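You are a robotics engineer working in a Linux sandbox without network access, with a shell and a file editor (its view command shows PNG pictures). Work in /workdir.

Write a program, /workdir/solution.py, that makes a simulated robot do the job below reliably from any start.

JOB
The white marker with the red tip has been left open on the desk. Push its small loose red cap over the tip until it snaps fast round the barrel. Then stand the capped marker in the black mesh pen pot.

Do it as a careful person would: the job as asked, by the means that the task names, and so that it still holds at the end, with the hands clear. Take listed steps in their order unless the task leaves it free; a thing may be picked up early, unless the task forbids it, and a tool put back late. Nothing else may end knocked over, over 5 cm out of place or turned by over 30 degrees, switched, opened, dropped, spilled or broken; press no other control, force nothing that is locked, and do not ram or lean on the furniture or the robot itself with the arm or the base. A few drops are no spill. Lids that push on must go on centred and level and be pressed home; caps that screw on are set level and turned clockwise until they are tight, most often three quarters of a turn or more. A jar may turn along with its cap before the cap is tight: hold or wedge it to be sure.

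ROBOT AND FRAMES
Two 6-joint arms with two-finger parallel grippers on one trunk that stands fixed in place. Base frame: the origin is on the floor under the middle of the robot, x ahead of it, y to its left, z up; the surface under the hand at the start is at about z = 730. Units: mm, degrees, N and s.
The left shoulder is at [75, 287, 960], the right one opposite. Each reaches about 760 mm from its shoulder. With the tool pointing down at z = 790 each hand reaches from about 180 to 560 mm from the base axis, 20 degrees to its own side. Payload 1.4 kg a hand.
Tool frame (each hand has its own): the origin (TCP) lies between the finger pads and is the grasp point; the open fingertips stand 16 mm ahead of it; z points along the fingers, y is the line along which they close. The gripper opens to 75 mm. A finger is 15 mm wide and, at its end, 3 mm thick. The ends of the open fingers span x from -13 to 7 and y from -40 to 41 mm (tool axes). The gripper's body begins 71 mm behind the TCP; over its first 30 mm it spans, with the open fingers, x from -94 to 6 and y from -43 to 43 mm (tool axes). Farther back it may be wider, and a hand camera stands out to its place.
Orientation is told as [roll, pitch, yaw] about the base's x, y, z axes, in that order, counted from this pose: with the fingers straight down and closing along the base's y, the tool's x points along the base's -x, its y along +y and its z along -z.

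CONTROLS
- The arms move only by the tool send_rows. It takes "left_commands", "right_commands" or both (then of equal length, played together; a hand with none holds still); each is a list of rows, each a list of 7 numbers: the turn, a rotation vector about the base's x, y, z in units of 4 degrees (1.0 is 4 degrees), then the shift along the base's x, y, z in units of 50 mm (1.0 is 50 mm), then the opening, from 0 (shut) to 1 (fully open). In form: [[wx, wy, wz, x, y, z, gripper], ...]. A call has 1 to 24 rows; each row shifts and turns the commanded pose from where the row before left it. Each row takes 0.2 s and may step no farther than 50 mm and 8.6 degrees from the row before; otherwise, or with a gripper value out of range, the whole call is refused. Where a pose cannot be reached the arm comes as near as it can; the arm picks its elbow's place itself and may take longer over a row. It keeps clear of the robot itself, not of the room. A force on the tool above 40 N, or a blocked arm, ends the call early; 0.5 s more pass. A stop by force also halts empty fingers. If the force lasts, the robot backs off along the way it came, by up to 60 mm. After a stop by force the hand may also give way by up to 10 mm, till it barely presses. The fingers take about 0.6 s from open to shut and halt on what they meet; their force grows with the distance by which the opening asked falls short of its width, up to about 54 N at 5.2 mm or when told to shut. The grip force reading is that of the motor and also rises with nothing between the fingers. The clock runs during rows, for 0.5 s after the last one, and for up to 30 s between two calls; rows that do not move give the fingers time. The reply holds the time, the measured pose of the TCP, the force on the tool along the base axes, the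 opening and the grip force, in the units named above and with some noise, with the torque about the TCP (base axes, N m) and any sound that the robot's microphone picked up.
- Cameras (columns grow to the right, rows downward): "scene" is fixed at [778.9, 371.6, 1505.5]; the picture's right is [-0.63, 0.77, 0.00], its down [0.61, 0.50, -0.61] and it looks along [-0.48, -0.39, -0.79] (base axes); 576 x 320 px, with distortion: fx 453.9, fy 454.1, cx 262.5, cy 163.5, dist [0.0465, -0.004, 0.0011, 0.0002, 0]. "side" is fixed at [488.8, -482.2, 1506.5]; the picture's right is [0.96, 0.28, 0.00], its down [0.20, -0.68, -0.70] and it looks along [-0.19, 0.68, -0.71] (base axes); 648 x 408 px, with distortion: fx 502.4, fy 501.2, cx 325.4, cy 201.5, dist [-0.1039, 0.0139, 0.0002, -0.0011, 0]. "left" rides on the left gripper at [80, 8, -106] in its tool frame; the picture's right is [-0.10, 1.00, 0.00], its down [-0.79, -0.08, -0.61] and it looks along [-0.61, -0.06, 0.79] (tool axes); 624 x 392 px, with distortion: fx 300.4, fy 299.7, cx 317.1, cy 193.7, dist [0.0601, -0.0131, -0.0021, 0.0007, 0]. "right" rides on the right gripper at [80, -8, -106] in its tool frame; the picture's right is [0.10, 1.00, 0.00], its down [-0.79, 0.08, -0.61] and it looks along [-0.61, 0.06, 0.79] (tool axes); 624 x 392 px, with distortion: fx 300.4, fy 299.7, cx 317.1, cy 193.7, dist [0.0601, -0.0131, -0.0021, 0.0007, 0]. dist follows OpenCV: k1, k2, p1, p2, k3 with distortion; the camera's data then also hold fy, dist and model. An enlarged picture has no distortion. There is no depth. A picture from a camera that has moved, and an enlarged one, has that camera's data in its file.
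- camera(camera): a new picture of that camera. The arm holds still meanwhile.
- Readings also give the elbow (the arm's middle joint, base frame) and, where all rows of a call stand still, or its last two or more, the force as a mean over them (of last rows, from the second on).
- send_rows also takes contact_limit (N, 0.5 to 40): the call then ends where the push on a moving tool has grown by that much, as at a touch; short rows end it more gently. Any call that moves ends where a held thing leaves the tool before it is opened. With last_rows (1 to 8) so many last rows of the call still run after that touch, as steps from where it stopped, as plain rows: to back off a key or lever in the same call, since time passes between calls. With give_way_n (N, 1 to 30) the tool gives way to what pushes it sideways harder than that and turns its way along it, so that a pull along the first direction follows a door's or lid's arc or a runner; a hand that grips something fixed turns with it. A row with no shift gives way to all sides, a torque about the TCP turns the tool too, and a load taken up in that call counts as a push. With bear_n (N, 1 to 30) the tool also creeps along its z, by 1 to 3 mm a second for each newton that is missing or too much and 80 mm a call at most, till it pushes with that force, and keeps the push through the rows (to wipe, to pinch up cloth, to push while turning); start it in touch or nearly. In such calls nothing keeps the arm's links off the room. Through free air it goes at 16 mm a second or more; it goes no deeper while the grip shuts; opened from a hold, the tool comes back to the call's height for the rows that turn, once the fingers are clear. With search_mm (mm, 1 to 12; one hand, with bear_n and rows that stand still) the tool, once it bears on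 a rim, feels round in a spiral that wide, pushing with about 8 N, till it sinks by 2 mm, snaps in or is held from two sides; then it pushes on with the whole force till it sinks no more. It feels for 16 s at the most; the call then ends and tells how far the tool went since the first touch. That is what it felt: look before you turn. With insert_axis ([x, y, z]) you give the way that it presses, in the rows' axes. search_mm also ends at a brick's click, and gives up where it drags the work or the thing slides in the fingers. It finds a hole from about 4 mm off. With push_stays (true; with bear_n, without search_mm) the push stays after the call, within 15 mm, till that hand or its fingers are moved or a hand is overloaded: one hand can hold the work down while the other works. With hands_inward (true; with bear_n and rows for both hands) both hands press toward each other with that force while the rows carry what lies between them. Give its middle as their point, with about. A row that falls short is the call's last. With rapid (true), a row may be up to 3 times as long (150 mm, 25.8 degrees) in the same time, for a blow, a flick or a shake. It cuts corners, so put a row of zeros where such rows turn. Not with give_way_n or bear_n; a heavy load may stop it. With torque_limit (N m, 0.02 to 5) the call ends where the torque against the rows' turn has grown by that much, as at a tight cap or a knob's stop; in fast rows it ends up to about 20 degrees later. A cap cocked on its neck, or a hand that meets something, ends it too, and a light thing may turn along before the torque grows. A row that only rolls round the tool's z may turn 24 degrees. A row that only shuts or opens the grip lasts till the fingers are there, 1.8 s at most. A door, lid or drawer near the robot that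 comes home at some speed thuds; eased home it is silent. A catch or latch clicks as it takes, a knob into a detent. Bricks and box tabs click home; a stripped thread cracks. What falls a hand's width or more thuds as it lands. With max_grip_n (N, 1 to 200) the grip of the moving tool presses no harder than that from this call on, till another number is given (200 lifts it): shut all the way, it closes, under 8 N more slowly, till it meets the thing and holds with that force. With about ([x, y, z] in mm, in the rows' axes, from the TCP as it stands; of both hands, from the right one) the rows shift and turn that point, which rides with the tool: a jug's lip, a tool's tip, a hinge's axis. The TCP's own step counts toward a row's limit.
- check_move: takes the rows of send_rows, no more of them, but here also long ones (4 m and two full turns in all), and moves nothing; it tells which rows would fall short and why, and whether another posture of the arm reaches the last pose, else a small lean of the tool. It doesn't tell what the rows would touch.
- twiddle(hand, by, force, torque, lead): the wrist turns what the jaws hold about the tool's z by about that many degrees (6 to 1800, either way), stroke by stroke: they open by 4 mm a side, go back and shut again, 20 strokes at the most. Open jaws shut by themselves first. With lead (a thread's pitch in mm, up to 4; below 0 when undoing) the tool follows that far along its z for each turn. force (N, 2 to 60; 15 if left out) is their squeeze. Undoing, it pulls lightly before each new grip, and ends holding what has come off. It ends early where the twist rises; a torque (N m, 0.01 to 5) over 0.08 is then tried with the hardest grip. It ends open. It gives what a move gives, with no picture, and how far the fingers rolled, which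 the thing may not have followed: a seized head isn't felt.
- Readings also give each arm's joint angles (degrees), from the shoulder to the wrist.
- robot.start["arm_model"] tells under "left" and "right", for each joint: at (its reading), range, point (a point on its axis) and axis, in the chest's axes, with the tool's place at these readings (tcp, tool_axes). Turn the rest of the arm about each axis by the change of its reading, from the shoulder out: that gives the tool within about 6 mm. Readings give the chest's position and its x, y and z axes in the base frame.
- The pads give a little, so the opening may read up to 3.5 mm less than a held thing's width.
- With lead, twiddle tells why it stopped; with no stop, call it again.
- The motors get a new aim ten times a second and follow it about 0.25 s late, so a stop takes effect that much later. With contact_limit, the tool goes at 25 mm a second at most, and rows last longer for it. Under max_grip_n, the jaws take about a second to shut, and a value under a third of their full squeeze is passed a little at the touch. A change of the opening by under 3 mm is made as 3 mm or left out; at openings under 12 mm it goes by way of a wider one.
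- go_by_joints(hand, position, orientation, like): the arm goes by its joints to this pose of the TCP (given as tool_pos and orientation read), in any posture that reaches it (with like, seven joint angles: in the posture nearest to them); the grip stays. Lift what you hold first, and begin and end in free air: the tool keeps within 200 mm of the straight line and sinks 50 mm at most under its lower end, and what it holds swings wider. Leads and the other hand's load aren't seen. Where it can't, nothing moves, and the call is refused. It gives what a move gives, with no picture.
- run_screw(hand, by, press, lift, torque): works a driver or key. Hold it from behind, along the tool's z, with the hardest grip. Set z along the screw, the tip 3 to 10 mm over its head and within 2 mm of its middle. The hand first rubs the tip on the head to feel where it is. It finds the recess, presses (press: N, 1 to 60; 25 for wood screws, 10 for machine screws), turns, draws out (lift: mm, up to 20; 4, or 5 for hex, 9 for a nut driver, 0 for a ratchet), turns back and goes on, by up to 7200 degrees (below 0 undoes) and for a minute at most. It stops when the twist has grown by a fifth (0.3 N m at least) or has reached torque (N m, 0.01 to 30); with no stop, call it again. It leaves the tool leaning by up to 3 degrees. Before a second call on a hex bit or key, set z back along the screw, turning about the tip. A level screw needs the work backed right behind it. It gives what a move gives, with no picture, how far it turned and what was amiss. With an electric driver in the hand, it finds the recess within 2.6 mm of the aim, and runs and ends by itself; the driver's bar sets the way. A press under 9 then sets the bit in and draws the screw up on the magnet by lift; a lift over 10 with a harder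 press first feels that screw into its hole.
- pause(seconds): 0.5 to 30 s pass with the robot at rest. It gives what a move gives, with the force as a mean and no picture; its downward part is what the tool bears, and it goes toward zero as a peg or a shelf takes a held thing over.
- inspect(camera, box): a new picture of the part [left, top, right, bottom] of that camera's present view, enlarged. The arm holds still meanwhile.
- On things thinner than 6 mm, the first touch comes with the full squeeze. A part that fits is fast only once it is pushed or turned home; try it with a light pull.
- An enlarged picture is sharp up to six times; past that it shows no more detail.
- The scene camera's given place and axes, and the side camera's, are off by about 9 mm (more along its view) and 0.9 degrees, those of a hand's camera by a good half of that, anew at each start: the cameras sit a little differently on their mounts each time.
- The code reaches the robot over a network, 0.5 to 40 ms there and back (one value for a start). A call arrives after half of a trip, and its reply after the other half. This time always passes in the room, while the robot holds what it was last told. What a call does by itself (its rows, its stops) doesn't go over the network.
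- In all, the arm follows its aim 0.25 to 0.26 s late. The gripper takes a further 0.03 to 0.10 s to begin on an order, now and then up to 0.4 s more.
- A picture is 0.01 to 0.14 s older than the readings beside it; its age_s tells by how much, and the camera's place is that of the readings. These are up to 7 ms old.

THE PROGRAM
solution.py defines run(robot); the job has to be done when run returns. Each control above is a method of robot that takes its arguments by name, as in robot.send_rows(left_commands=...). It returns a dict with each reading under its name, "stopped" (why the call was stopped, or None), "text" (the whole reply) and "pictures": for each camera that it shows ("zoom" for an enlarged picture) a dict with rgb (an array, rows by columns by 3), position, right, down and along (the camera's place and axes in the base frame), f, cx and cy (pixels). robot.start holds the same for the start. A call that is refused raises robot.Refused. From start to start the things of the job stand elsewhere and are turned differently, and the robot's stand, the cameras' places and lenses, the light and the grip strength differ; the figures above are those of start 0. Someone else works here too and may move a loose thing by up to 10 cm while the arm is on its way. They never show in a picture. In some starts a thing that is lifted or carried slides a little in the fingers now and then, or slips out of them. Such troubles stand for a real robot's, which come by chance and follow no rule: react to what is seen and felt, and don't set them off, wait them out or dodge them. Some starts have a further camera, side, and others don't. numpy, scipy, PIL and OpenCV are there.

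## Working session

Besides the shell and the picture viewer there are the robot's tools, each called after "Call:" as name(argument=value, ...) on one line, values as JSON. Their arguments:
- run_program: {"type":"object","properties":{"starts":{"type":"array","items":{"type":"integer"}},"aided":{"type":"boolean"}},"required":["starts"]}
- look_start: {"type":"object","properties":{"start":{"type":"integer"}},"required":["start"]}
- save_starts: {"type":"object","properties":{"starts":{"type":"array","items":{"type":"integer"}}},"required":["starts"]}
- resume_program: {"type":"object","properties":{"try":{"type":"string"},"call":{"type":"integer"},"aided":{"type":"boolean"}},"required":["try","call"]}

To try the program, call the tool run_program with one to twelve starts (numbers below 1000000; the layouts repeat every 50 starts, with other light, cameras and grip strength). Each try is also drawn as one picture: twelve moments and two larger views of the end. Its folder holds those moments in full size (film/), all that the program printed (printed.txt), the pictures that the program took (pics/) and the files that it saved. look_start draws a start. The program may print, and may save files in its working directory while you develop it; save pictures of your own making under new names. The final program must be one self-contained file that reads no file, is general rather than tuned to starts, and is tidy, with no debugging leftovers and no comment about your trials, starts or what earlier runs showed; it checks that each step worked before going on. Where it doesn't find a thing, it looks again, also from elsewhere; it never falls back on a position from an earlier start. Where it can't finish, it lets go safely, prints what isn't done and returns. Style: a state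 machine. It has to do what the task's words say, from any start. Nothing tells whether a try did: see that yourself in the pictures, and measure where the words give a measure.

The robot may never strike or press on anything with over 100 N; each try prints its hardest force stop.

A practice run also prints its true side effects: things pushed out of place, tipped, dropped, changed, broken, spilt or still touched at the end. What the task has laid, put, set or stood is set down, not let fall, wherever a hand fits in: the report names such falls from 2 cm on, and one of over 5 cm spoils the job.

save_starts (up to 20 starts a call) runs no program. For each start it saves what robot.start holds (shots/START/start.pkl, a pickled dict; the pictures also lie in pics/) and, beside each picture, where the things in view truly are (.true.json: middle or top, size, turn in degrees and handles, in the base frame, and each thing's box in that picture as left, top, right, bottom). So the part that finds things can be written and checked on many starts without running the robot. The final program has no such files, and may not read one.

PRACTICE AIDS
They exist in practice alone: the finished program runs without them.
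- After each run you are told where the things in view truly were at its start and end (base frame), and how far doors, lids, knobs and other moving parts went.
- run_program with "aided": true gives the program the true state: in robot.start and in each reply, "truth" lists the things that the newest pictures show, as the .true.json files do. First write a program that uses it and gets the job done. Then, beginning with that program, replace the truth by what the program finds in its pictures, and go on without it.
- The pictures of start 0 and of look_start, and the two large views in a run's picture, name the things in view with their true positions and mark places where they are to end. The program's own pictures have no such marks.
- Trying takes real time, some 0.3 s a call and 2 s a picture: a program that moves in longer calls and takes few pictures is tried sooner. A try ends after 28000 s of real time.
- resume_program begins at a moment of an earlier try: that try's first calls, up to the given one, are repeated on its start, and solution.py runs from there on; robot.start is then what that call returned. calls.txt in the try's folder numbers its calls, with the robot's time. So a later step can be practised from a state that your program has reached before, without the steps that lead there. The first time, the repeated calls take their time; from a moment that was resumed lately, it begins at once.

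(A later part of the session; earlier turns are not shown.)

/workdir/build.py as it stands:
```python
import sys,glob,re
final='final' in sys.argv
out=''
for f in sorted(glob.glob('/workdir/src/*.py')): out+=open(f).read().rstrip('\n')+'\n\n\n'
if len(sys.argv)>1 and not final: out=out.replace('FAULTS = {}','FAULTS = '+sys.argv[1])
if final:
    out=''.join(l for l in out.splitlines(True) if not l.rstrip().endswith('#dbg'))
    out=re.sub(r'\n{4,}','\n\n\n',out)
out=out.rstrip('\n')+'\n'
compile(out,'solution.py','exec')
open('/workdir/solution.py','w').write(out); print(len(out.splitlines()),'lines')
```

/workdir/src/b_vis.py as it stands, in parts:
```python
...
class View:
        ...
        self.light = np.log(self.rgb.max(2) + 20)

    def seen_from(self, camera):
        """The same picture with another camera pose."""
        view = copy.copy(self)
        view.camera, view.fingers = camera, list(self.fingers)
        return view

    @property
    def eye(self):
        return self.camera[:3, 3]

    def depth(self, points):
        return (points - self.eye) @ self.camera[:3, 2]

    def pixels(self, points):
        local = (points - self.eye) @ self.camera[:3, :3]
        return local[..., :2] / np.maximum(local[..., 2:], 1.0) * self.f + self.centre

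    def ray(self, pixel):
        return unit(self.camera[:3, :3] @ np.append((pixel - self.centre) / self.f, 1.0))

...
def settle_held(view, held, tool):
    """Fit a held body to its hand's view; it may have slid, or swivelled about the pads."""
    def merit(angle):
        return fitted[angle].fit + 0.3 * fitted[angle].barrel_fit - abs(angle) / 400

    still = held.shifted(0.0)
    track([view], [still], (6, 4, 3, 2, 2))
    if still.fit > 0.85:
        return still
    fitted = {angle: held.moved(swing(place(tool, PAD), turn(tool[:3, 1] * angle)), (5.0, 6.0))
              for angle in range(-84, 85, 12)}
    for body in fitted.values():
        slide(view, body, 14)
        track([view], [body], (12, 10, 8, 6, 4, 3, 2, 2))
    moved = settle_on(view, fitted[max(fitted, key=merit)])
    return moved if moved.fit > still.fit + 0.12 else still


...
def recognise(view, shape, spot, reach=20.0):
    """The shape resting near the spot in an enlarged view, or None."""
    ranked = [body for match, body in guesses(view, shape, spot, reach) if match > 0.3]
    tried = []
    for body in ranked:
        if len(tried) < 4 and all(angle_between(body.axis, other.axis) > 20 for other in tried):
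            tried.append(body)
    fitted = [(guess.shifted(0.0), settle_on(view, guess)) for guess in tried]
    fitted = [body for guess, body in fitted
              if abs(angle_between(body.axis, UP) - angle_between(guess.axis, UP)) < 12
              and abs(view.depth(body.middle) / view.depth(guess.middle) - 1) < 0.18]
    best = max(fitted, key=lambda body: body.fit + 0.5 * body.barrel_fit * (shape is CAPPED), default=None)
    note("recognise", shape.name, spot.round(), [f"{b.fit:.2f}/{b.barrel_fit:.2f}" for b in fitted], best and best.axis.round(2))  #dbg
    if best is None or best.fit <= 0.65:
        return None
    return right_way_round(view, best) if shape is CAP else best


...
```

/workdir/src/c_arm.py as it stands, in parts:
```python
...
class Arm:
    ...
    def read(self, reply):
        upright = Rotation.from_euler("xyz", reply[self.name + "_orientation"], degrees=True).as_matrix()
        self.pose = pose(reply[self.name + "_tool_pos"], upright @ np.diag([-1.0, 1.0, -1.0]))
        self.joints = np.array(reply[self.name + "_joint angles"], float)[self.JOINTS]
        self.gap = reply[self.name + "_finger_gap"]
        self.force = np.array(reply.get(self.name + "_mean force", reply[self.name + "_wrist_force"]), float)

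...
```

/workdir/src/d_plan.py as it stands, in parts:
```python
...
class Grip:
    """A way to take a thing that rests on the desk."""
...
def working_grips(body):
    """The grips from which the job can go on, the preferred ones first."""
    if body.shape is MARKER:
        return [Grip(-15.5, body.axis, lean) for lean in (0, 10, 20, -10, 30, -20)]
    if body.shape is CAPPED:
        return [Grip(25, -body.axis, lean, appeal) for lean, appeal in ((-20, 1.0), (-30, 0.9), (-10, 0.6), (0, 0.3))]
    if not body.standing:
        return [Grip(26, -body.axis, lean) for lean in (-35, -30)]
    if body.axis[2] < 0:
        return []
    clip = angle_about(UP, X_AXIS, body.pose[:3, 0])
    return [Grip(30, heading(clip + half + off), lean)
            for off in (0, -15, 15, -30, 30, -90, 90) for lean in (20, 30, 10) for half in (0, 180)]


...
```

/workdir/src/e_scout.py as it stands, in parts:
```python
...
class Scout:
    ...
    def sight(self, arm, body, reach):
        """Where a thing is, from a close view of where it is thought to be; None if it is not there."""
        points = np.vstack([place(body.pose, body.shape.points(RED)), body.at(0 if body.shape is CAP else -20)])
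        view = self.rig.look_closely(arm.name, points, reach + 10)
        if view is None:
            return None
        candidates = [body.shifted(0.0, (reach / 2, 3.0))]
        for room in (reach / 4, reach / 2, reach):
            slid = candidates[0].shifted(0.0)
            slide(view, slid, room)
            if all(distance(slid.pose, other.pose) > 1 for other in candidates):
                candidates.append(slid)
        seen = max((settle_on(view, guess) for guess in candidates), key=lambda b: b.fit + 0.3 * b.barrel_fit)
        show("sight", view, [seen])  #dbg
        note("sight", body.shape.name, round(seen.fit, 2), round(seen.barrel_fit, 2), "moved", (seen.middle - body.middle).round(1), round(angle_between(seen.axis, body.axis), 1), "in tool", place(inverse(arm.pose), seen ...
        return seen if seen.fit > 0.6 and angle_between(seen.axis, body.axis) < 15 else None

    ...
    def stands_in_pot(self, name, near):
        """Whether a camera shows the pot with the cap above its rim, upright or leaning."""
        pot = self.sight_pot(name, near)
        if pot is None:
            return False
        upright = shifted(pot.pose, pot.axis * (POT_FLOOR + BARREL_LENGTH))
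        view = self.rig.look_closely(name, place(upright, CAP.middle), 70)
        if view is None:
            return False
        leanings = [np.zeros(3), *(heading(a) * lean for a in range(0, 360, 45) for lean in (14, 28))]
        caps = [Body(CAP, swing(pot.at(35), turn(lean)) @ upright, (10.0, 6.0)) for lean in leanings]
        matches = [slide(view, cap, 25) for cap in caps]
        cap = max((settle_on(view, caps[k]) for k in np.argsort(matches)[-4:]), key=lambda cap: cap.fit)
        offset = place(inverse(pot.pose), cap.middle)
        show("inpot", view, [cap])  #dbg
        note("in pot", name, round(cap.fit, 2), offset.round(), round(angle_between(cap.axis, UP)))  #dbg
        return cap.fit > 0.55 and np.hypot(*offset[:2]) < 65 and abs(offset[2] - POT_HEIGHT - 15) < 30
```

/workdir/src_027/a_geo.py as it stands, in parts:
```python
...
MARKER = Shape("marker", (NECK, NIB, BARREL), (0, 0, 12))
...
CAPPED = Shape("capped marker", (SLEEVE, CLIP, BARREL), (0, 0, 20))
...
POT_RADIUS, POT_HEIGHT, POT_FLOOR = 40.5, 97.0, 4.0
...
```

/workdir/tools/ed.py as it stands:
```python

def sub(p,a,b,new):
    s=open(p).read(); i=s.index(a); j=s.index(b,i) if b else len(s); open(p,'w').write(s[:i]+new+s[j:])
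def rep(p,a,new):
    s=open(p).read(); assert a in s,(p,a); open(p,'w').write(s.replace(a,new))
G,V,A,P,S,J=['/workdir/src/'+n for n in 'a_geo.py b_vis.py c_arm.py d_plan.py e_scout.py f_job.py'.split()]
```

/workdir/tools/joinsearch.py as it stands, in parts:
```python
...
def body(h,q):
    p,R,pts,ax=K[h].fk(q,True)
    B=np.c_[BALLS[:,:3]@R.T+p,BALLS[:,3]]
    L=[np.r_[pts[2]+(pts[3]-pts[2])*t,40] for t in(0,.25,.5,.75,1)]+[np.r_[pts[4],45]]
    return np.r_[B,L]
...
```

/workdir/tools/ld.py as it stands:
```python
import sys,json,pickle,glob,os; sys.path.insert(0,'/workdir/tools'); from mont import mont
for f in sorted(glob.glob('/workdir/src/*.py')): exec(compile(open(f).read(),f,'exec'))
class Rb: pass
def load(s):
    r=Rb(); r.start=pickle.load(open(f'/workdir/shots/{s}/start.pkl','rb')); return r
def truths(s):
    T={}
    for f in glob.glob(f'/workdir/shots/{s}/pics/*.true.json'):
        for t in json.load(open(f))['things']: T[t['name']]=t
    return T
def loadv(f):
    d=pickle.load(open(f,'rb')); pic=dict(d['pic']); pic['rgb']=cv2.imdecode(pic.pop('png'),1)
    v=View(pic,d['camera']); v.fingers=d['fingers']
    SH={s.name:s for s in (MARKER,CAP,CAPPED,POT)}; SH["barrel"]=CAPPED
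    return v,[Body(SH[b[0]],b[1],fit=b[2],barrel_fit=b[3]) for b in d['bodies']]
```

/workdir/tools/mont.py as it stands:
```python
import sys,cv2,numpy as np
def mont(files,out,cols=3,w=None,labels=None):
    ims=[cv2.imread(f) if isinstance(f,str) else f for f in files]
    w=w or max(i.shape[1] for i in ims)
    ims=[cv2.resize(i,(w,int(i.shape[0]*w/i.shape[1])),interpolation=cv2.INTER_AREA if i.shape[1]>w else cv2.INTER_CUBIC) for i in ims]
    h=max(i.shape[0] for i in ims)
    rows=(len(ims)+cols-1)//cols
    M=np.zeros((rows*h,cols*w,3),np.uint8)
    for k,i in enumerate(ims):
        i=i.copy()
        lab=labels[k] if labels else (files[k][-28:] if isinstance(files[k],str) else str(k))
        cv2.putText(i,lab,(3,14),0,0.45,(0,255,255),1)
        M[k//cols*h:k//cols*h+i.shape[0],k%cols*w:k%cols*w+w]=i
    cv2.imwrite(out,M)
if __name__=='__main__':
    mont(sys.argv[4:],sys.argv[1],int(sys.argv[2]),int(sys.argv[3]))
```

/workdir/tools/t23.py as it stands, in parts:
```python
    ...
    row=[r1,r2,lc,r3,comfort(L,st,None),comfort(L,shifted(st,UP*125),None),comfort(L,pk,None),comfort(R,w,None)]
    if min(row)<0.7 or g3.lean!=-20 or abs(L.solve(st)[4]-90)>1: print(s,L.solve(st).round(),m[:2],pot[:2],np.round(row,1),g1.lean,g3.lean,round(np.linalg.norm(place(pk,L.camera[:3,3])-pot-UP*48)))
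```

```bash
cd /workdir && cat > /tmp/e1.py <<'EOF'
exec(open('/workdir/tools/ed.py').read())
rep(S,'return cap.fit > 0.55 and np.hypot(*offset[:2]) < 65 and abs(offset[2] - POT_HEIGHT - 15) < 30','return cap.fit > 0.8 and np.hypot(*offset[:2]) < 55 and 100 < offset[2] < 130')
sub(P,'''    if body.shape is MARKER:
        return [Grip(-15.5''','''    if not body.standing:
        return [Grip(26''','''    if body.shape is MARKER:
        leans = {0: 1.0, -10: 1.0, 10: 0.9, -20: 0.9, -30: 0.8, 15: 0.5}
        return [Grip(-15.5, body.axis, lean, appeal) for lean, appeal in leans.items()]
    if body.shape is CAPPED:
        leans = {-20: 1.0, -30: 0.9, -10: 0.6, 0: 0.3}
        return [Grip(25, -body.axis, lean, appeal) for lean, appeal in leans.items()]
''')
EOF
python3 /tmp/e1.py; sed 's/if min(row)<0.7 or g3.lean!=-20 or abs(L.solve(st)\[4\]-90)>1:/if min(row)<0.9 or g1.lean:/' tools/t23.py > /tmp/t.py; python3 /tmp/t.py; python3 build.py; grep -h "^sight marker" runs/029_start42/log.txt | head -1; grep "^recognise" runs/029_start42/log.txt | head -2;  python3 tools/mont.py viz/m.png 3 500 runs/029_start42/v001*.jpg $(ls runs/029_start42/*_sight.jpg | sed -n '5,6p')
```

```text
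3 [ 31.  38. 113. -42.  90.  -0.] [416. -21.] [553.   8.] [0.8 1.  1.  1.  1.  1.  1.  1. ] 10 -20 378
5 [ 29.  29. 133. -51.  90.  -0.] [367.  29.] [499.  55.] [0.6 1.  1.  1.  1.  1.  1.  1. ] 10 -20 378
17 [ 25.  22. 146. -57.  90.  -0.] [366.  29.] [467. 107.] [0.3 1.  1.  1.  1.  1.  1.  1. ] 15 -20 378
24 [ 18.  60.  70. -20.  90.  -0.] [416. -21.] [722.  90.] [0.9 1.  1.  1.  1.  1.  1.  1. ] 10 -20 417
26 [ 19.  27. 136. -53.  90.  -0.] [417.  29.] [522. 143.] [0.9 1.  1.  1.  1.  1.  1.  0.9] 10 -20 378
41 [ 28.  25. 140. -55.  90.  -0.] [366. -21.] [477.  80.] [0.9 1.  1.  1.  1.  1.  1.  1. ] 10 -20 378
42 [ 24.  34. 122. -46.  90.  -0.] [417.  29.] [557.  83.] [0.9 1.  1.  1.  1.  1.  1.  0.9] 10 -20 378
1693 lines
sight marker 0.94 0.61 moved [-16.9  -9.8  -0. ] 13.3 in tool [ 15.5 -10.2 135.9] [ 0.97  0.22 -0.04]
recognise marker [385.  40. 744.] ['0.94/0.83', '0.39/0.04', '0.37/0.00', '0.94/0.64'] [-0.95 -0.26 -0.18]
recognise cap [ 494. -124.  744.] ['1.00/0.00', '0.59/0.00', '0.52/0.00', '0.53/0.00'] [ 0.02 -0.    1.  ]
```

View /workdir/viz/m.png

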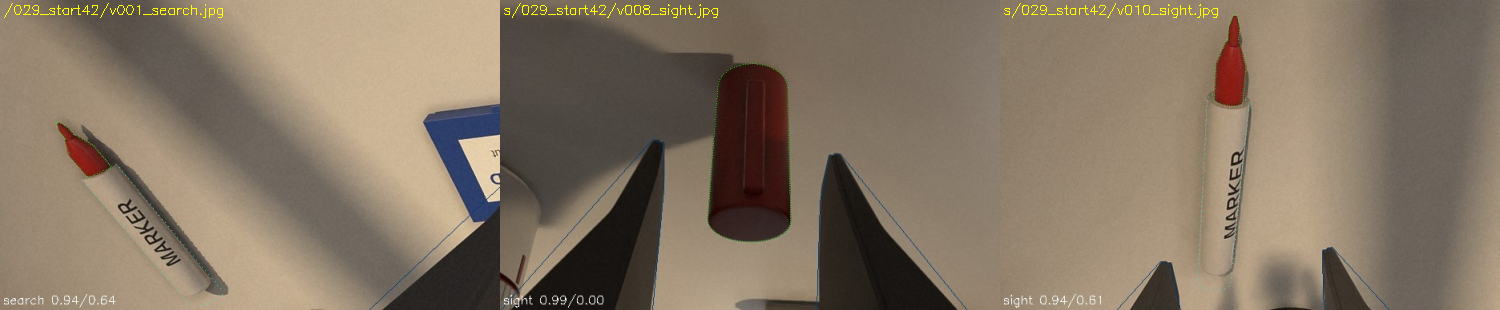

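```bash
cd /workdir && cat > /tmp/e1.py <<'EOF'
exec(open('/workdir/tools/ed.py').read())
rep(G,'''    @property
    def axis(self):''','''    @property
    def merit(self):
        return self.fit + 0.35 * self.barrel_fit

    @property
    def axis(self):''')
rep(V,'key=lambda body: body.fit + 0.5 * body.barrel_fit * (shape is CAPPED), default=None','key=lambda body: body.merit, default=None')
sub(V,'    def merit(angle):','    still = held','')
rep(V,'fitted[max(fitted, key=merit)]','fitted[max(fitted, key=lambda angle: fitted[angle].merit - abs(angle) / 400)]')
rep(S,'key=lambda b: b.fit + 0.3 * b.barrel_fit','key=lambda guess: guess.merit')
EOF
python3 /tmp/e1.py; python3 build.py
```

```text
1694 lines
```

Call:
run_program(starts=[48,49,50,51,52,53,54,55,56,57], aided=true)

```text
start 48: the program ran to its end; ended at 184 s after 163 calls; force stops 0; side effects: none; picture: runs/030_start48/film.png
truly, at the start (base frame, mm): marker middle [316.0, -21.0, 739.0], turned -90.0 degrees; pen pot middle [660.0, 88.0, 779.0], turned 72.0 degrees; marker cap middle [400.0, -182.0, 750.0], turned -90.0 degrees; ink pad lid middle [310.0, 240.0, 742.0], turned to -0.0 degrees (shut 0.0, open 170.0); ink pad middle [314.0, 240.0, 735.0], turned -90.0 degrees; dial middle [500.0, -120.0, 778.0], turned to 0.0 degrees (shut 0.0, open 355.0); kitchen timer middle [500.0, -120.0, 747.0], turned -90.0 degrees; headphones middle [350.0, -420.0, 767.0], turned -70.0 degrees; pencil middle [530.0, -300.0, 734.0], turned -80.0 degrees; eraser middle [510.0, -380.0, 736.0], turned -65.0 degrees; desk bell middle [290.0, 460.0, 761.0], turned -90.0 degrees
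truly, at the end (base frame, mm): marker middle [655.0, 78.0, 797.0], turned 27.0 degrees; pen pot middle [660.0, 88.0, 779.0], turned 72.0 degrees; marker cap middle [655.0, 77.0, 849.0], turned -100.0 degrees; dial middle [500.0, -120.0, 778.0], turned to 0.0 degrees (shut 0.0, open 355.0); kitchen timer middle [500.0, -120.0, 747.0], turned -90.0 degrees; pencil middle [530.0, -300.0, 734.0], turned -80.0 degrees; stapler arm middle [711.0, -60.0, 771.0], turned to -0.0 degrees (shut 0.0, open 9.0); ink pad lid middle [310.0, 240.0, 742.0], turned to -0.0 degrees (shut 0.0, open 170.0); rubber stamp middle [700.0, 180.0, 769.0], turned 0.0 degrees; ink pad middle [314.0, 240.0, 735.0], turned -90.0 degrees; hole punch lever middle [730.0, -241.0, 788.0], turned to -0.0 degrees (shut 0.0, open 16.0); stapler middle [710.0, -60.0, 746.0], turned -10.0 degrees; eraser middle [510.0, -380.0, 736.0], turned -65.0 degrees; hole punch middle [740.0, -240.0, 749.0], turned -85.0 degrees; headphones middle [350.0, -420.0, 767.0], turned -70.0 degrees; calculator middle [620.0, -450.0, 740.0], turned -98.0 degrees
truly, parts that move: ink pad lid turns from 0 (shut) to 170 (open) degrees: -0 at the start, -0 to -0 on the way, -0 at the end; dial turns from 0 (shut) to 355 (open) degrees: 0 at the start, 0 to 0 on the way, 0 at the end; hole punch lever turns from 0 (shut) to 16 (open) degrees: -0 at the start, -0 to -0 on the way, -0 at the end; stapler arm turns from 0 (shut) to 9 (open) degrees: -0 at the start, -0 to -0 on the way, -0 at the end
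Done: the capped marker stands in the pot.

start 49: the program ran to its end; ended at 245 s after 230 calls; force stops 0; side effects: none; picture: runs/030_start49/film.png
truly, at the start (base frame, mm): marker middle [417.0, 29.0, 739.0], turned -90.0 degrees; pen pot middle [521.0, 162.0, 779.0], turned -127.0 degrees; ink pad lid middle [410.0, 290.0, 742.0], turned to -0.0 degrees (shut 0.0, open 170.0); ink pad middle [414.0, 290.0, 735.0], turned -90.0 degrees; marker cap middle [500.0, -132.0, 750.0], turned -90.0 degrees; headphones middle [450.0, -370.0, 767.0], turned -70.0 degrees; dial middle [600.0, -70.0, 778.0], turned to 0.0 degrees (shut 0.0, open 355.0); kitchen timer middle [600.0, -70.0, 747.0], turned -90.0 degrees; desk bell middle [390.0, 510.0, 761.0], turned -90.0 degrees
truly, at the end (base frame, mm): marker middle [526.0, 156.0, 797.0], turned -171.0 degrees; pen pot middle [521.0, 162.0, 779.0], turned -127.0 degrees; marker cap middle [526.0, 154.0, 849.0], turned -63.0 degrees; dial middle [600.0, -70.0, 778.0], turned to 0.0 degrees (shut 0.0, open 355.0); ink pad lid middle [410.0, 290.0, 742.0], turned to -0.0 degrees (shut 0.0, open 170.0); headphones middle [450.0, -370.0, 767.0], turned -70.0 degrees; ink pad middle [414.0, 290.0, 735.0], turned -90.0 degrees; kitchen timer middle [600.0, -70.0, 747.0], turned -90.0 degrees; pencil middle [630.0, -250.0, 734.0], turned -80.0 degrees; eraser middle [610.0, -330.0, 736.0], turned -65.0 degrees; calculator middle [720.0, -400.0, 740.0], turned -98.0 degrees; hole punch lever middle [830.0, -191.0, 788.0], turned to -0.0 degrees (shut 0.0, open 16.0)
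truly, parts that move: ink pad lid turns from 0 (shut) to 170 (open) degrees: -0 at the start, -0 to -0 on the way, -0 at the end; dial turns from 0 (shut) to 355 (open) degrees: 0 at the start, 0 to 0 on the way, 0 at the end; hole punch lever turns from 0 (shut) to 16 (open) degrees: -0 at the start, -0 to -0 on the way, -0 at the end; stapler arm turns from 0 (shut) to 9 (open) degrees: -0 at the start, -0 to -0 on the way, -0 at the end
Done: the capped marker stands in the pot.

start 50: the program ran to its end; ended at 233 s after 192 calls; force stops 0; side effects: none; picture: runs/030_start50/film.png
truly, at the start (base frame, mm): marker middle [317.0, 29.0, 739.0], turned -90.0 degrees; pen pot middle [565.0, 198.0, 779.0], turned -112.0 degrees; marker cap middle [400.0, -132.0, 750.0], turned -90.0 degrees; ink pad lid middle [310.0, 290.0, 742.0], turned to -0.0 degrees (shut 0.0, open 170.0); ink pad middle [314.0, 290.0, 735.0], turned -90.0 degrees; dial middle [500.0, -70.0, 778.0], turned to 0.0 degrees (shut 0.0, open 355.0); kitchen timer middle [500.0, -70.0, 747.0], turned -90.0 degrees; headphones middle [350.0, -370.0, 767.0], turned -70.0 degrees; pencil middle [530.0, -250.0, 734.0], turned -80.0 degrees
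truly, at the end (base frame, mm): marker middle [567.0, 192.0, 797.0], turned 153.0 degrees; pen pot middle [565.0, 198.0, 779.0], turned -112.0 degrees; marker cap middle [569.0, 193.0, 849.0], turned 25.0 degrees; dial middle [500.0, -70.0, 778.0], turned to 0.0 degrees (shut 0.0, open 355.0); kitchen timer middle [500.0, -70.0, 747.0], turned -90.0 degrees; ink pad lid middle [310.0, 290.0, 742.0], turned to -0.0 degrees (shut 0.0, open 170.0); ink pad middle [314.0, 290.0, 735.0], turned -90.0 degrees; pencil middle [530.0, -250.0, 734.0], turned -80.0 degrees; stapler arm middle [711.0, -10.0, 771.0], turned to -0.0 degrees (shut 0.0, open 9.0); rubber stamp middle [700.0, 230.0, 769.0], turned 0.0 degrees; eraser middle [510.0, -330.0, 736.0], turned -65.0 degrees; hole punch lever middle [730.0, -191.0, 788.0], turned to -0.0 degrees (shut 0.0, open 16.0); stapler middle [710.0, -10.0, 746.0], turned -10.0 degrees; headphones middle [350.0, -370.0, 767.0], turned -70.0 degrees; hole punch middle [740.0, -190.0, 749.0], turned -85.0 degrees; desk bell middle [290.0, 510.0, 761.0], turned -90.0 degrees
truly, parts that move: ink pad lid turns from 0 (shut) to 170 (open) degrees: -0 at the start, -0 to -0 on the way, -0 at the end; dial turns from 0 (shut) to 355 (open) degrees: 0 at the start, 0 to 0 on the way, 0 at the end; hole punch lever turns from 0 (shut) to 16 (open) degrees: -0 at the start, -0 to -0 on the way, -0 at the end; stapler arm turns from 0 (shut) to 9 (open) degrees: -0 at the start, -0 to -0 on the way, -0 at the end
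Done: the capped marker stands in the pot.

start 51: the program ran to its end; ended at 235 s after 297 calls; force stops 0; side effects: none; picture: runs/030_start51/film.png
truly, at the start (base frame, mm): marker middle [316.0, -21.0, 739.0], turned -90.0 degrees; pen pot middle [478.0, 136.0, 779.0], turned 18.0 degrees; marker cap middle [400.0, -182.0, 750.0], turned -90.0 degrees; dial middle [500.0, -120.0, 778.0], turned to 0.0 degrees (shut 0.0, open 355.0); ink pad lid middle [310.0, 240.0, 742.0], turned to -0.0 degrees (shut 0.0, open 170.0); ink pad middle [314.0, 240.0, 735.0], turned -90.0 degrees; kitchen timer middle [500.0, -120.0, 747.0], turned -90.0 degrees; headphones middle [350.0, -420.0, 767.0], turned -70.0 degrees; pencil middle [530.0, -300.0, 734.0], turned -80.0 degrees; eraser middle [510.0, -380.0, 736.0], turned -65.0 degrees
truly, at the end (base frame, mm): marker middle [318.0, -16.0, 739.0], turned -77.0 degrees; pen pot middle [478.0, 136.0, 779.0], turned 18.0 degrees; marker cap middle [268.0, -26.0, 738.0], turned 103.0 degrees; dial middle [500.0, -120.0, 778.0], turned to 0.0 degrees (shut 0.0, open 355.0); kitchen timer middle [500.0, -120.0, 747.0], turned -90.0 degrees; headphones middle [350.0, -420.0, 767.0], turned -70.0 degrees; pencil middle [530.0, -300.0, 734.0], turned -80.0 degrees; eraser middle [510.0, -380.0, 736.0], turned -65.0 degrees; ink pad lid middle [310.0, 240.0, 742.0], turned to -0.0 degrees (shut 0.0, open 170.0); ink pad middle [314.0, 240.0, 735.0], turned -90.0 degrees; calculator middle [620.0, -450.0, 740.0], turned -98.0 degrees; hole punch lever middle [730.0, -241.0, 788.0], turned to -0.0 degrees (shut 0.0, open 16.0); loan card middle [300.0, -600.0, 730.0], turned -90.0 degrees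; stapler arm middle [711.0, -60.0, 771.0], turned to -0.0 degrees (shut 0.0, open 9.0); loan card middle [450.0, -600.0, 730.0], turned -90.0 degrees; hole punch middle [740.0, -240.0, 749.0], turned -85.0 degrees
truly, parts that move: dial turns from 0 (shut) to 355 (open) degrees: 0 at the start, 0 to 0 on the way, 0 at the end; ink pad lid turns from 0 (shut) to 170 (open) degrees: -0 at the start, -0 to -0 on the way, -0 at the end; hole punch lever turns from 0 (shut) to 16 (open) degrees: -0 at the start, -0 to -0 on the way, -0 at the end; stapler arm turns from 0 (shut) to 9 (open) degrees: -0 at the start, -0 to -0 on the way, -0 at the end
Not done: the marker does not stand in the pot (the left arm fell short of its aim).

start 52: the program ran to its end; ended at 168 s after 141 calls; force stops 0; side effects: none; picture: runs/030_start52/film.png
truly, at the start (base frame, mm): marker middle [417.0, 29.0, 739.0], turned -90.0 degrees; pen pot middle [630.0, 76.0, 779.0], turned 121.0 degrees; marker cap middle [500.0, -132.0, 750.0], turned -90.0 degrees; ink pad lid middle [410.0, 290.0, 742.0], turned to -0.0 degrees (shut 0.0, open 170.0); ink pad middle [414.0, 290.0, 735.0], turned -90.0 degrees; headphones middle [450.0, -370.0, 767.0], turned -70.0 degrees; dial middle [600.0, -70.0, 778.0], turned to 0.0 degrees (shut 0.0, open 355.0); kitchen timer middle [600.0, -70.0, 747.0], turned -90.0 degrees; pencil middle [630.0, -250.0, 734.0], turned -80.0 degrees
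truly, at the end (base frame, mm): marker middle [629.0, 71.0, 797.0], turned 72.0 degrees; pen pot middle [630.0, 76.0, 779.0], turned 121.0 degrees; marker cap middle [630.0, 69.0, 849.0], turned -67.0 degrees; dial middle [600.0, -70.0, 778.0], turned to 0.0 degrees (shut 0.0, open 355.0); kitchen timer middle [600.0, -70.0, 747.0], turned -90.0 degrees; headphones middle [450.0, -370.0, 767.0], turned -70.0 degrees; pencil middle [630.0, -250.0, 734.0], turned -80.0 degrees; ink pad lid middle [410.0, 290.0, 742.0], turned to -0.0 degrees (shut 0.0, open 170.0); ink pad middle [414.0, 290.0, 735.0], turned -90.0 degrees; eraser middle [610.0, -330.0, 736.0], turned -65.0 degrees; stapler arm middle [811.0, -10.0, 771.0], turned to -0.0 degrees (shut 0.0, open 9.0)
truly, parts that move: ink pad lid turns from 0 (shut) to 170 (open) degrees: -0 at the start, -0 to -0 on the way, -0 at the end; dial turns from 0 (shut) to 355 (open) degrees: 0 at the start, 0 to 0 on the way, 0 at the end; hole punch lever turns from 0 (shut) to 16 (open) degrees: -0 at the start, -0 to -0 on the way, -0 at the end; stapler arm turns from 0 (shut) to 9 (open) degrees: -0 at the start, -0 to -0 on the way, -0 at the end
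Done: the capped marker stands in the pot.

start 53: the program ran to its end; ended at 193 s after 174 calls; force stops 0; side effects: none; picture: runs/030_start53/film.png
truly, at the start (base frame, mm): marker middle [416.0, -21.0, 739.0], turned -90.0 degrees; pen pot middle [553.0, 8.0, 779.0], turned 108.0 degrees; marker cap middle [500.0, -182.0, 750.0], turned -90.0 degrees; ink pad lid middle [410.0, 240.0, 742.0], turned to -0.0 degrees (shut 0.0, open 170.0); ink pad middle [414.0, 240.0, 735.0], turned -90.0 degrees; headphones middle [450.0, -420.0, 767.0], turned -70.0 degrees; dial middle [600.0, -120.0, 778.0], turned to 0.0 degrees (shut 0.0, open 355.0); kitchen timer middle [600.0, -120.0, 747.0], turned -90.0 degrees
truly, at the end (base frame, mm): marker middle [557.0, 6.0, 797.0], turned 49.0 degrees; pen pot middle [553.0, 8.0, 779.0], turned 108.0 degrees; marker cap middle [557.0, 4.0, 849.0], turned -83.0 degrees; dial middle [600.0, -120.0, 778.0], turned to 0.0 degrees (shut 0.0, open 355.0); kitchen timer middle [600.0, -120.0, 747.0], turned -90.0 degrees; pencil middle [630.0, -300.0, 734.0], turned -80.0 degrees; ink pad lid middle [410.0, 240.0, 742.0], turned to -0.0 degrees (shut 0.0, open 170.0); ink pad middle [414.0, 240.0, 735.0], turned -90.0 degrees; headphones middle [450.0, -420.0, 767.0], turned -70.0 degrees; eraser middle [610.0, -380.0, 736.0], turned -65.0 degrees; stapler arm middle [811.0, -60.0, 771.0], turned to -0.0 degrees (shut 0.0, open 9.0); hole punch lever middle [830.0, -241.0, 788.0], turned to -0.0 degrees (shut 0.0, open 16.0); stapler middle [810.0, -60.0, 746.0], turned -10.0 degrees; hole punch middle [840.0, -240.0, 749.0], turned -85.0 degrees; calculator middle [720.0, -450.0, 740.0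], turned -98.0 degrees
truly, parts that move: ink pad lid turns from 0 (shut) to 170 (open) degrees: -0 at the start, -0 to -0 on the way, -0 at the end; dial turns from 0 (shut) to 355 (open) degrees: 0 at the start, 0 to 0 on the way, 0 at the end; hole punch lever turns from 0 (shut) to 16 (open) degrees: -0 at the start, -0 to -0 on the way, -0 at the end; stapler arm turns from 0 (shut) to 9 (open) degrees: -0 at the start, -0 to -0 on the way, -0 at the end
Done: the capped marker stands in the pot.

start 54: the program ran to its end; ended at 178 s after 146 calls; force stops 0; side effects: none; picture: runs/030_start54/film.png
truly, at the start (base frame, mm): marker middle [367.0, 29.0, 739.0], turned -90.0 degrees; pen pot middle [621.0, 153.0, 779.0], turned 91.0 degrees; marker cap middle [450.0, -132.0, 750.0], turned -90.0 degrees; ink pad lid middle [360.0, 290.0, 742.0], turned to -0.0 degrees (shut 0.0, open 170.0); ink pad middle [364.0, 290.0, 735.0], turned -90.0 degrees; dial middle [550.0, -70.0, 778.0], turned to 0.0 degrees (shut 0.0, open 355.0); kitchen timer middle [550.0, -70.0, 747.0], turned -90.0 degrees; headphones middle [400.0, -370.0, 767.0], turned -70.0 degrees
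truly, at the end (base frame, mm): marker middle [623.0, 148.0, 797.0], turned 83.0 degrees; pen pot middle [621.0, 153.0, 779.0], turned 91.0 degrees; marker cap middle [624.0, 147.0, 849.0], turned -63.0 degrees; dial middle [550.0, -70.0, 778.0], turned to 0.0 degrees (shut 0.0, open 355.0); kitchen timer middle [550.0, -70.0, 747.0], turned -90.0 degrees; ink pad lid middle [360.0, 290.0, 742.0], turned to -0.0 degrees (shut 0.0, open 170.0); ink pad middle [364.0, 290.0, 735.0], turned -90.0 degrees; pencil middle [580.0, -250.0, 734.0], turned -80.0 degrees; headphones middle [400.0, -370.0, 767.0], turned -70.0 degrees; eraser middle [560.0, -330.0, 736.0], turned -65.0 degrees; stapler arm middle [761.0, -10.0, 771.0], turned to -0.0 degrees (shut 0.0, open 9.0); rubber stamp middle [750.0, 230.0, 769.0], turned 0.0 degrees; hole punch lever middle [780.0, -191.0, 788.0], turned to -0.0 degrees (shut 0.0, open 16.0); stapler middle [760.0, -10.0, 746.0], turned -10.0 degrees
truly, parts that move: ink pad lid turns from 0 (shut) to 170 (open) degrees: -0 at the start, -0 to -0 on the way, -0 at the end; dial turns from 0 (shut) to 355 (open) degrees: 0 at the start, 0 to 0 on the way, 0 at the end; hole punch lever turns from 0 (shut) to 16 (open) degrees: -0 at the start, -0 to -0 on the way, -0 at the end; stapler arm turns from 0 (shut) to 9 (open) degrees: -0 at the start, -0 to -0 on the way, -0 at the end
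Done: the capped marker stands in the pot.

start 55: the program ran to its end; ended at 189 s after 169 calls; force stops 0; side effects: none; picture: runs/030_start55/film.png
truly, at the start (base frame, mm): marker middle [366.0, 29.0, 739.0], turned -90.0 degrees; pen pot middle [499.0, 55.0, 779.0], turned -72.0 degrees; marker cap middle [450.0, -132.0, 750.0], turned -90.0 degrees; ink pad lid middle [360.0, 290.0, 742.0], turned to -0.0 degrees (shut 0.0, open 170.0); ink pad middle [364.0, 290.0, 735.0], turned -90.0 degrees; dial middle [550.0, -70.0, 778.0], turned to 0.0 degrees (shut 0.0, open 355.0); headphones middle [400.0, -370.0, 767.0], turned -70.0 degrees; kitchen timer middle [550.0, -70.0, 747.0], turned -90.0 degrees
truly, at the end (base frame, mm): marker middle [506.0, 51.0, 797.0], turned -49.0 degrees; pen pot middle [499.0, 55.0, 779.0], turned -72.0 degrees; marker cap middle [506.0, 50.0, 849.0], turned -62.0 degrees; dial middle [550.0, -70.0, 778.0], turned to 0.0 degrees (shut 0.0, open 355.0); kitchen timer middle [550.0, -70.0, 747.0], turned -90.0 degrees; headphones middle [400.0, -370.0, 767.0], turned -70.0 degrees; pencil middle [580.0, -250.0, 734.0], turned -80.0 degrees; ink pad lid middle [360.0, 290.0, 742.0], turned to -0.0 degrees (shut 0.0, open 170.0); ink pad middle [364.0, 290.0, 735.0], turned -90.0 degrees; eraser middle [560.0, -330.0, 736.0], turned -65.0 degrees
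truly, parts that move: ink pad lid turns from 0 (shut) to 170 (open) degrees: -0 at the start, -0 to -0 on the way, -0 at the end; dial turns from 0 (shut) to 355 (open) degrees: 0 at the start, 0 to 0 on the way, 0 at the end; hole punch lever turns from 0 (shut) to 16 (open) degrees: -0 at the start, -0 to -0 on the way, -0 at the end; stapler arm turns from 0 (shut) to 9 (open) degrees: -0 at the start, -0 to -0 on the way, -0 at the end
Done: the capped marker stands in the pot.

start 56: the program ran to its end; ended at 239 s after 208 calls; force stops 0; side effects: none; picture: runs/030_start56/film.png
truly, at the start (base frame, mm): marker middle [366.0, -21.0, 739.0], turned -90.0 degrees; pen pot middle [626.0, 30.0, 779.0], turned 176.0 degrees; marker cap middle [450.0, -182.0, 750.0], turned -90.0 degrees; ink pad lid middle [360.0, 240.0, 742.0], turned to -0.0 degrees (shut 0.0, open 170.0); ink pad middle [364.0, 240.0, 735.0], turned -90.0 degrees; headphones middle [400.0, -420.0, 767.0], turned -70.0 degrees; dial middle [550.0, -120.0, 778.0], turned to 0.0 degrees (shut 0.0, open 355.0); kitchen timer middle [550.0, -120.0, 747.0], turned -90.0 degrees; pencil middle [580.0, -300.0, 734.0], turned -80.0 degrees; eraser middle [560.0, -380.0, 736.0], turned -65.0 degrees
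truly, at the end (base frame, mm): marker middle [631.0, 29.0, 797.0], turned 158.0 degrees; pen pot middle [626.0, 30.0, 779.0], turned 176.0 degrees; dial middle [550.0, -120.0, 778.0], turned to 0.0 degrees (shut 0.0, open 355.0); kitchen timer middle [550.0, -120.0, 747.0], turned -90.0 degrees; marker cap middle [632.0, 29.0, 849.0], turned 34.0 degrees; pencil middle [580.0, -300.0, 734.0], turned -80.0 degrees; eraser middle [560.0, -380.0, 736.0], turned -65.0 degrees; ink pad lid middle [360.0, 240.0, 742.0], turned to -0.0 degrees (shut 0.0, open 170.0); stapler arm middle [761.0, -60.0, 771.0], turned to -0.0 degrees (shut 0.0, open 9.0); ink pad middle [364.0, 240.0, 735.0], turned -90.0 degrees; hole punch lever middle [780.0, -241.0, 788.0], turned to -0.0 degrees (shut 0.0, open 16.0); stapler middle [760.0, -60.0, 746.0], turned -10.0 degrees; hole punch middle [790.0, -240.0, 749.0], turned -85.0 degrees; headphones middle [400.0, -420.0, 767.0], turned -70.0 degrees; calculator middle [670.0, -450.0, 740.0], turned -98.0 degrees; rubber stamp middle [750.0, 180.0, 769.0], turned 0.0 degrees
truly, parts that move: ink pad lid turns from 0 (shut) to 170 (open) degrees: -0 at the start, -0 to -0 on the way, -0 at the end; dial turns from 0 (shut) to 355 (open) degrees: 0 at the start, 0 to 0 on the way, 0 at the end; hole punch lever turns from 0 (shut) to 16 (open) degrees: -0 at the start, -0 to -0 on the way, -0 at the end; stapler arm turns from 0 (shut) to 9 (open) degrees: -0 at the start, -0 to -0 on the way, -0 at the end
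Done: the capped marker stands in the pot.

start 57: the program ran to its end; ended at 289 s after 229 calls; force stops 0; side effects: none; picture: runs/030_start57/film.png
truly, at the start (base frame, mm): marker middle [366.0, -21.0, 739.0], turned -90.0 degrees; pen pot middle [614.0, 88.0, 779.0], turned 69.0 degrees; marker cap middle [450.0, -182.0, 750.0], turned -90.0 degrees; ink pad lid middle [360.0, 240.0, 742.0], turned to -0.0 degrees (shut 0.0, open 170.0); ink pad middle [364.0, 240.0, 735.0], turned -90.0 degrees; dial middle [550.0, -120.0, 778.0], turned to 0.0 degrees (shut 0.0, open 355.0); kitchen timer middle [550.0, -120.0, 747.0], turned -90.0 degrees; headphones middle [400.0, -420.0, 767.0], turned -70.0 degrees; pencil middle [580.0, -300.0, 734.0], turned -80.0 degrees
truly, at the end (base frame, mm): marker middle [618.0, 80.0, 797.0], turned -118.0 degrees; pen pot middle [614.0, 88.0, 779.0], turned 69.0 degrees; dial middle [550.0, -120.0, 778.0], turned to 0.0 degrees (shut 0.0, open 355.0); kitchen timer middle [550.0, -120.0, 747.0], turned -90.0 degrees; marker cap middle [619.0, 81.0, 849.0], turned 29.0 degrees; pencil middle [580.0, -300.0, 734.0], turned -80.0 degrees; ink pad lid middle [360.0, 240.0, 742.0], turned to -0.0 degrees (shut 0.0, open 170.0); ink pad middle [364.0, 240.0, 735.0], turned -90.0 degrees; stapler arm middle [761.0, -60.0, 771.0], turned to -0.0 degrees (shut 0.0, open 9.0); hole punch lever middle [780.0, -241.0, 788.0], turned to -0.0 degrees (shut 0.0, open 16.0); stapler middle [760.0, -60.0, 746.0], turned -10.0 degrees; eraser middle [560.0, -380.0, 736.0], turned -65.0 degrees; hole punch middle [790.0, -240.0, 749.0], turned -85.0 degrees; headphones middle [400.0, -420.0, 767.0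], turned -70.0 degrees; rubber stamp middle [750.0, 180.0, 769.0], turned 0.0 degrees; calculator middle [670.0, -450.0, 740.0], turned -98.0 degrees
truly, parts that move: ink pad lid turns from 0 (shut) to 170 (open) degrees: -0 at the start, -0 to -0 on the way, -0 at the end; dial turns from 0 (shut) to 355 (open) degrees: 0 at the start, 0 to 0 on the way, 0 at the end; hole punch lever turns from 0 (shut) to 16 (open) degrees: -0 at the start, -0 to -0 on the way, -0 at the end; stapler arm turns from 0 (shut) to 9 (open) degrees: -0 at the start, -0 to -0 on the way, -0 at the end
Done: the capped marker stands in the pot.
```

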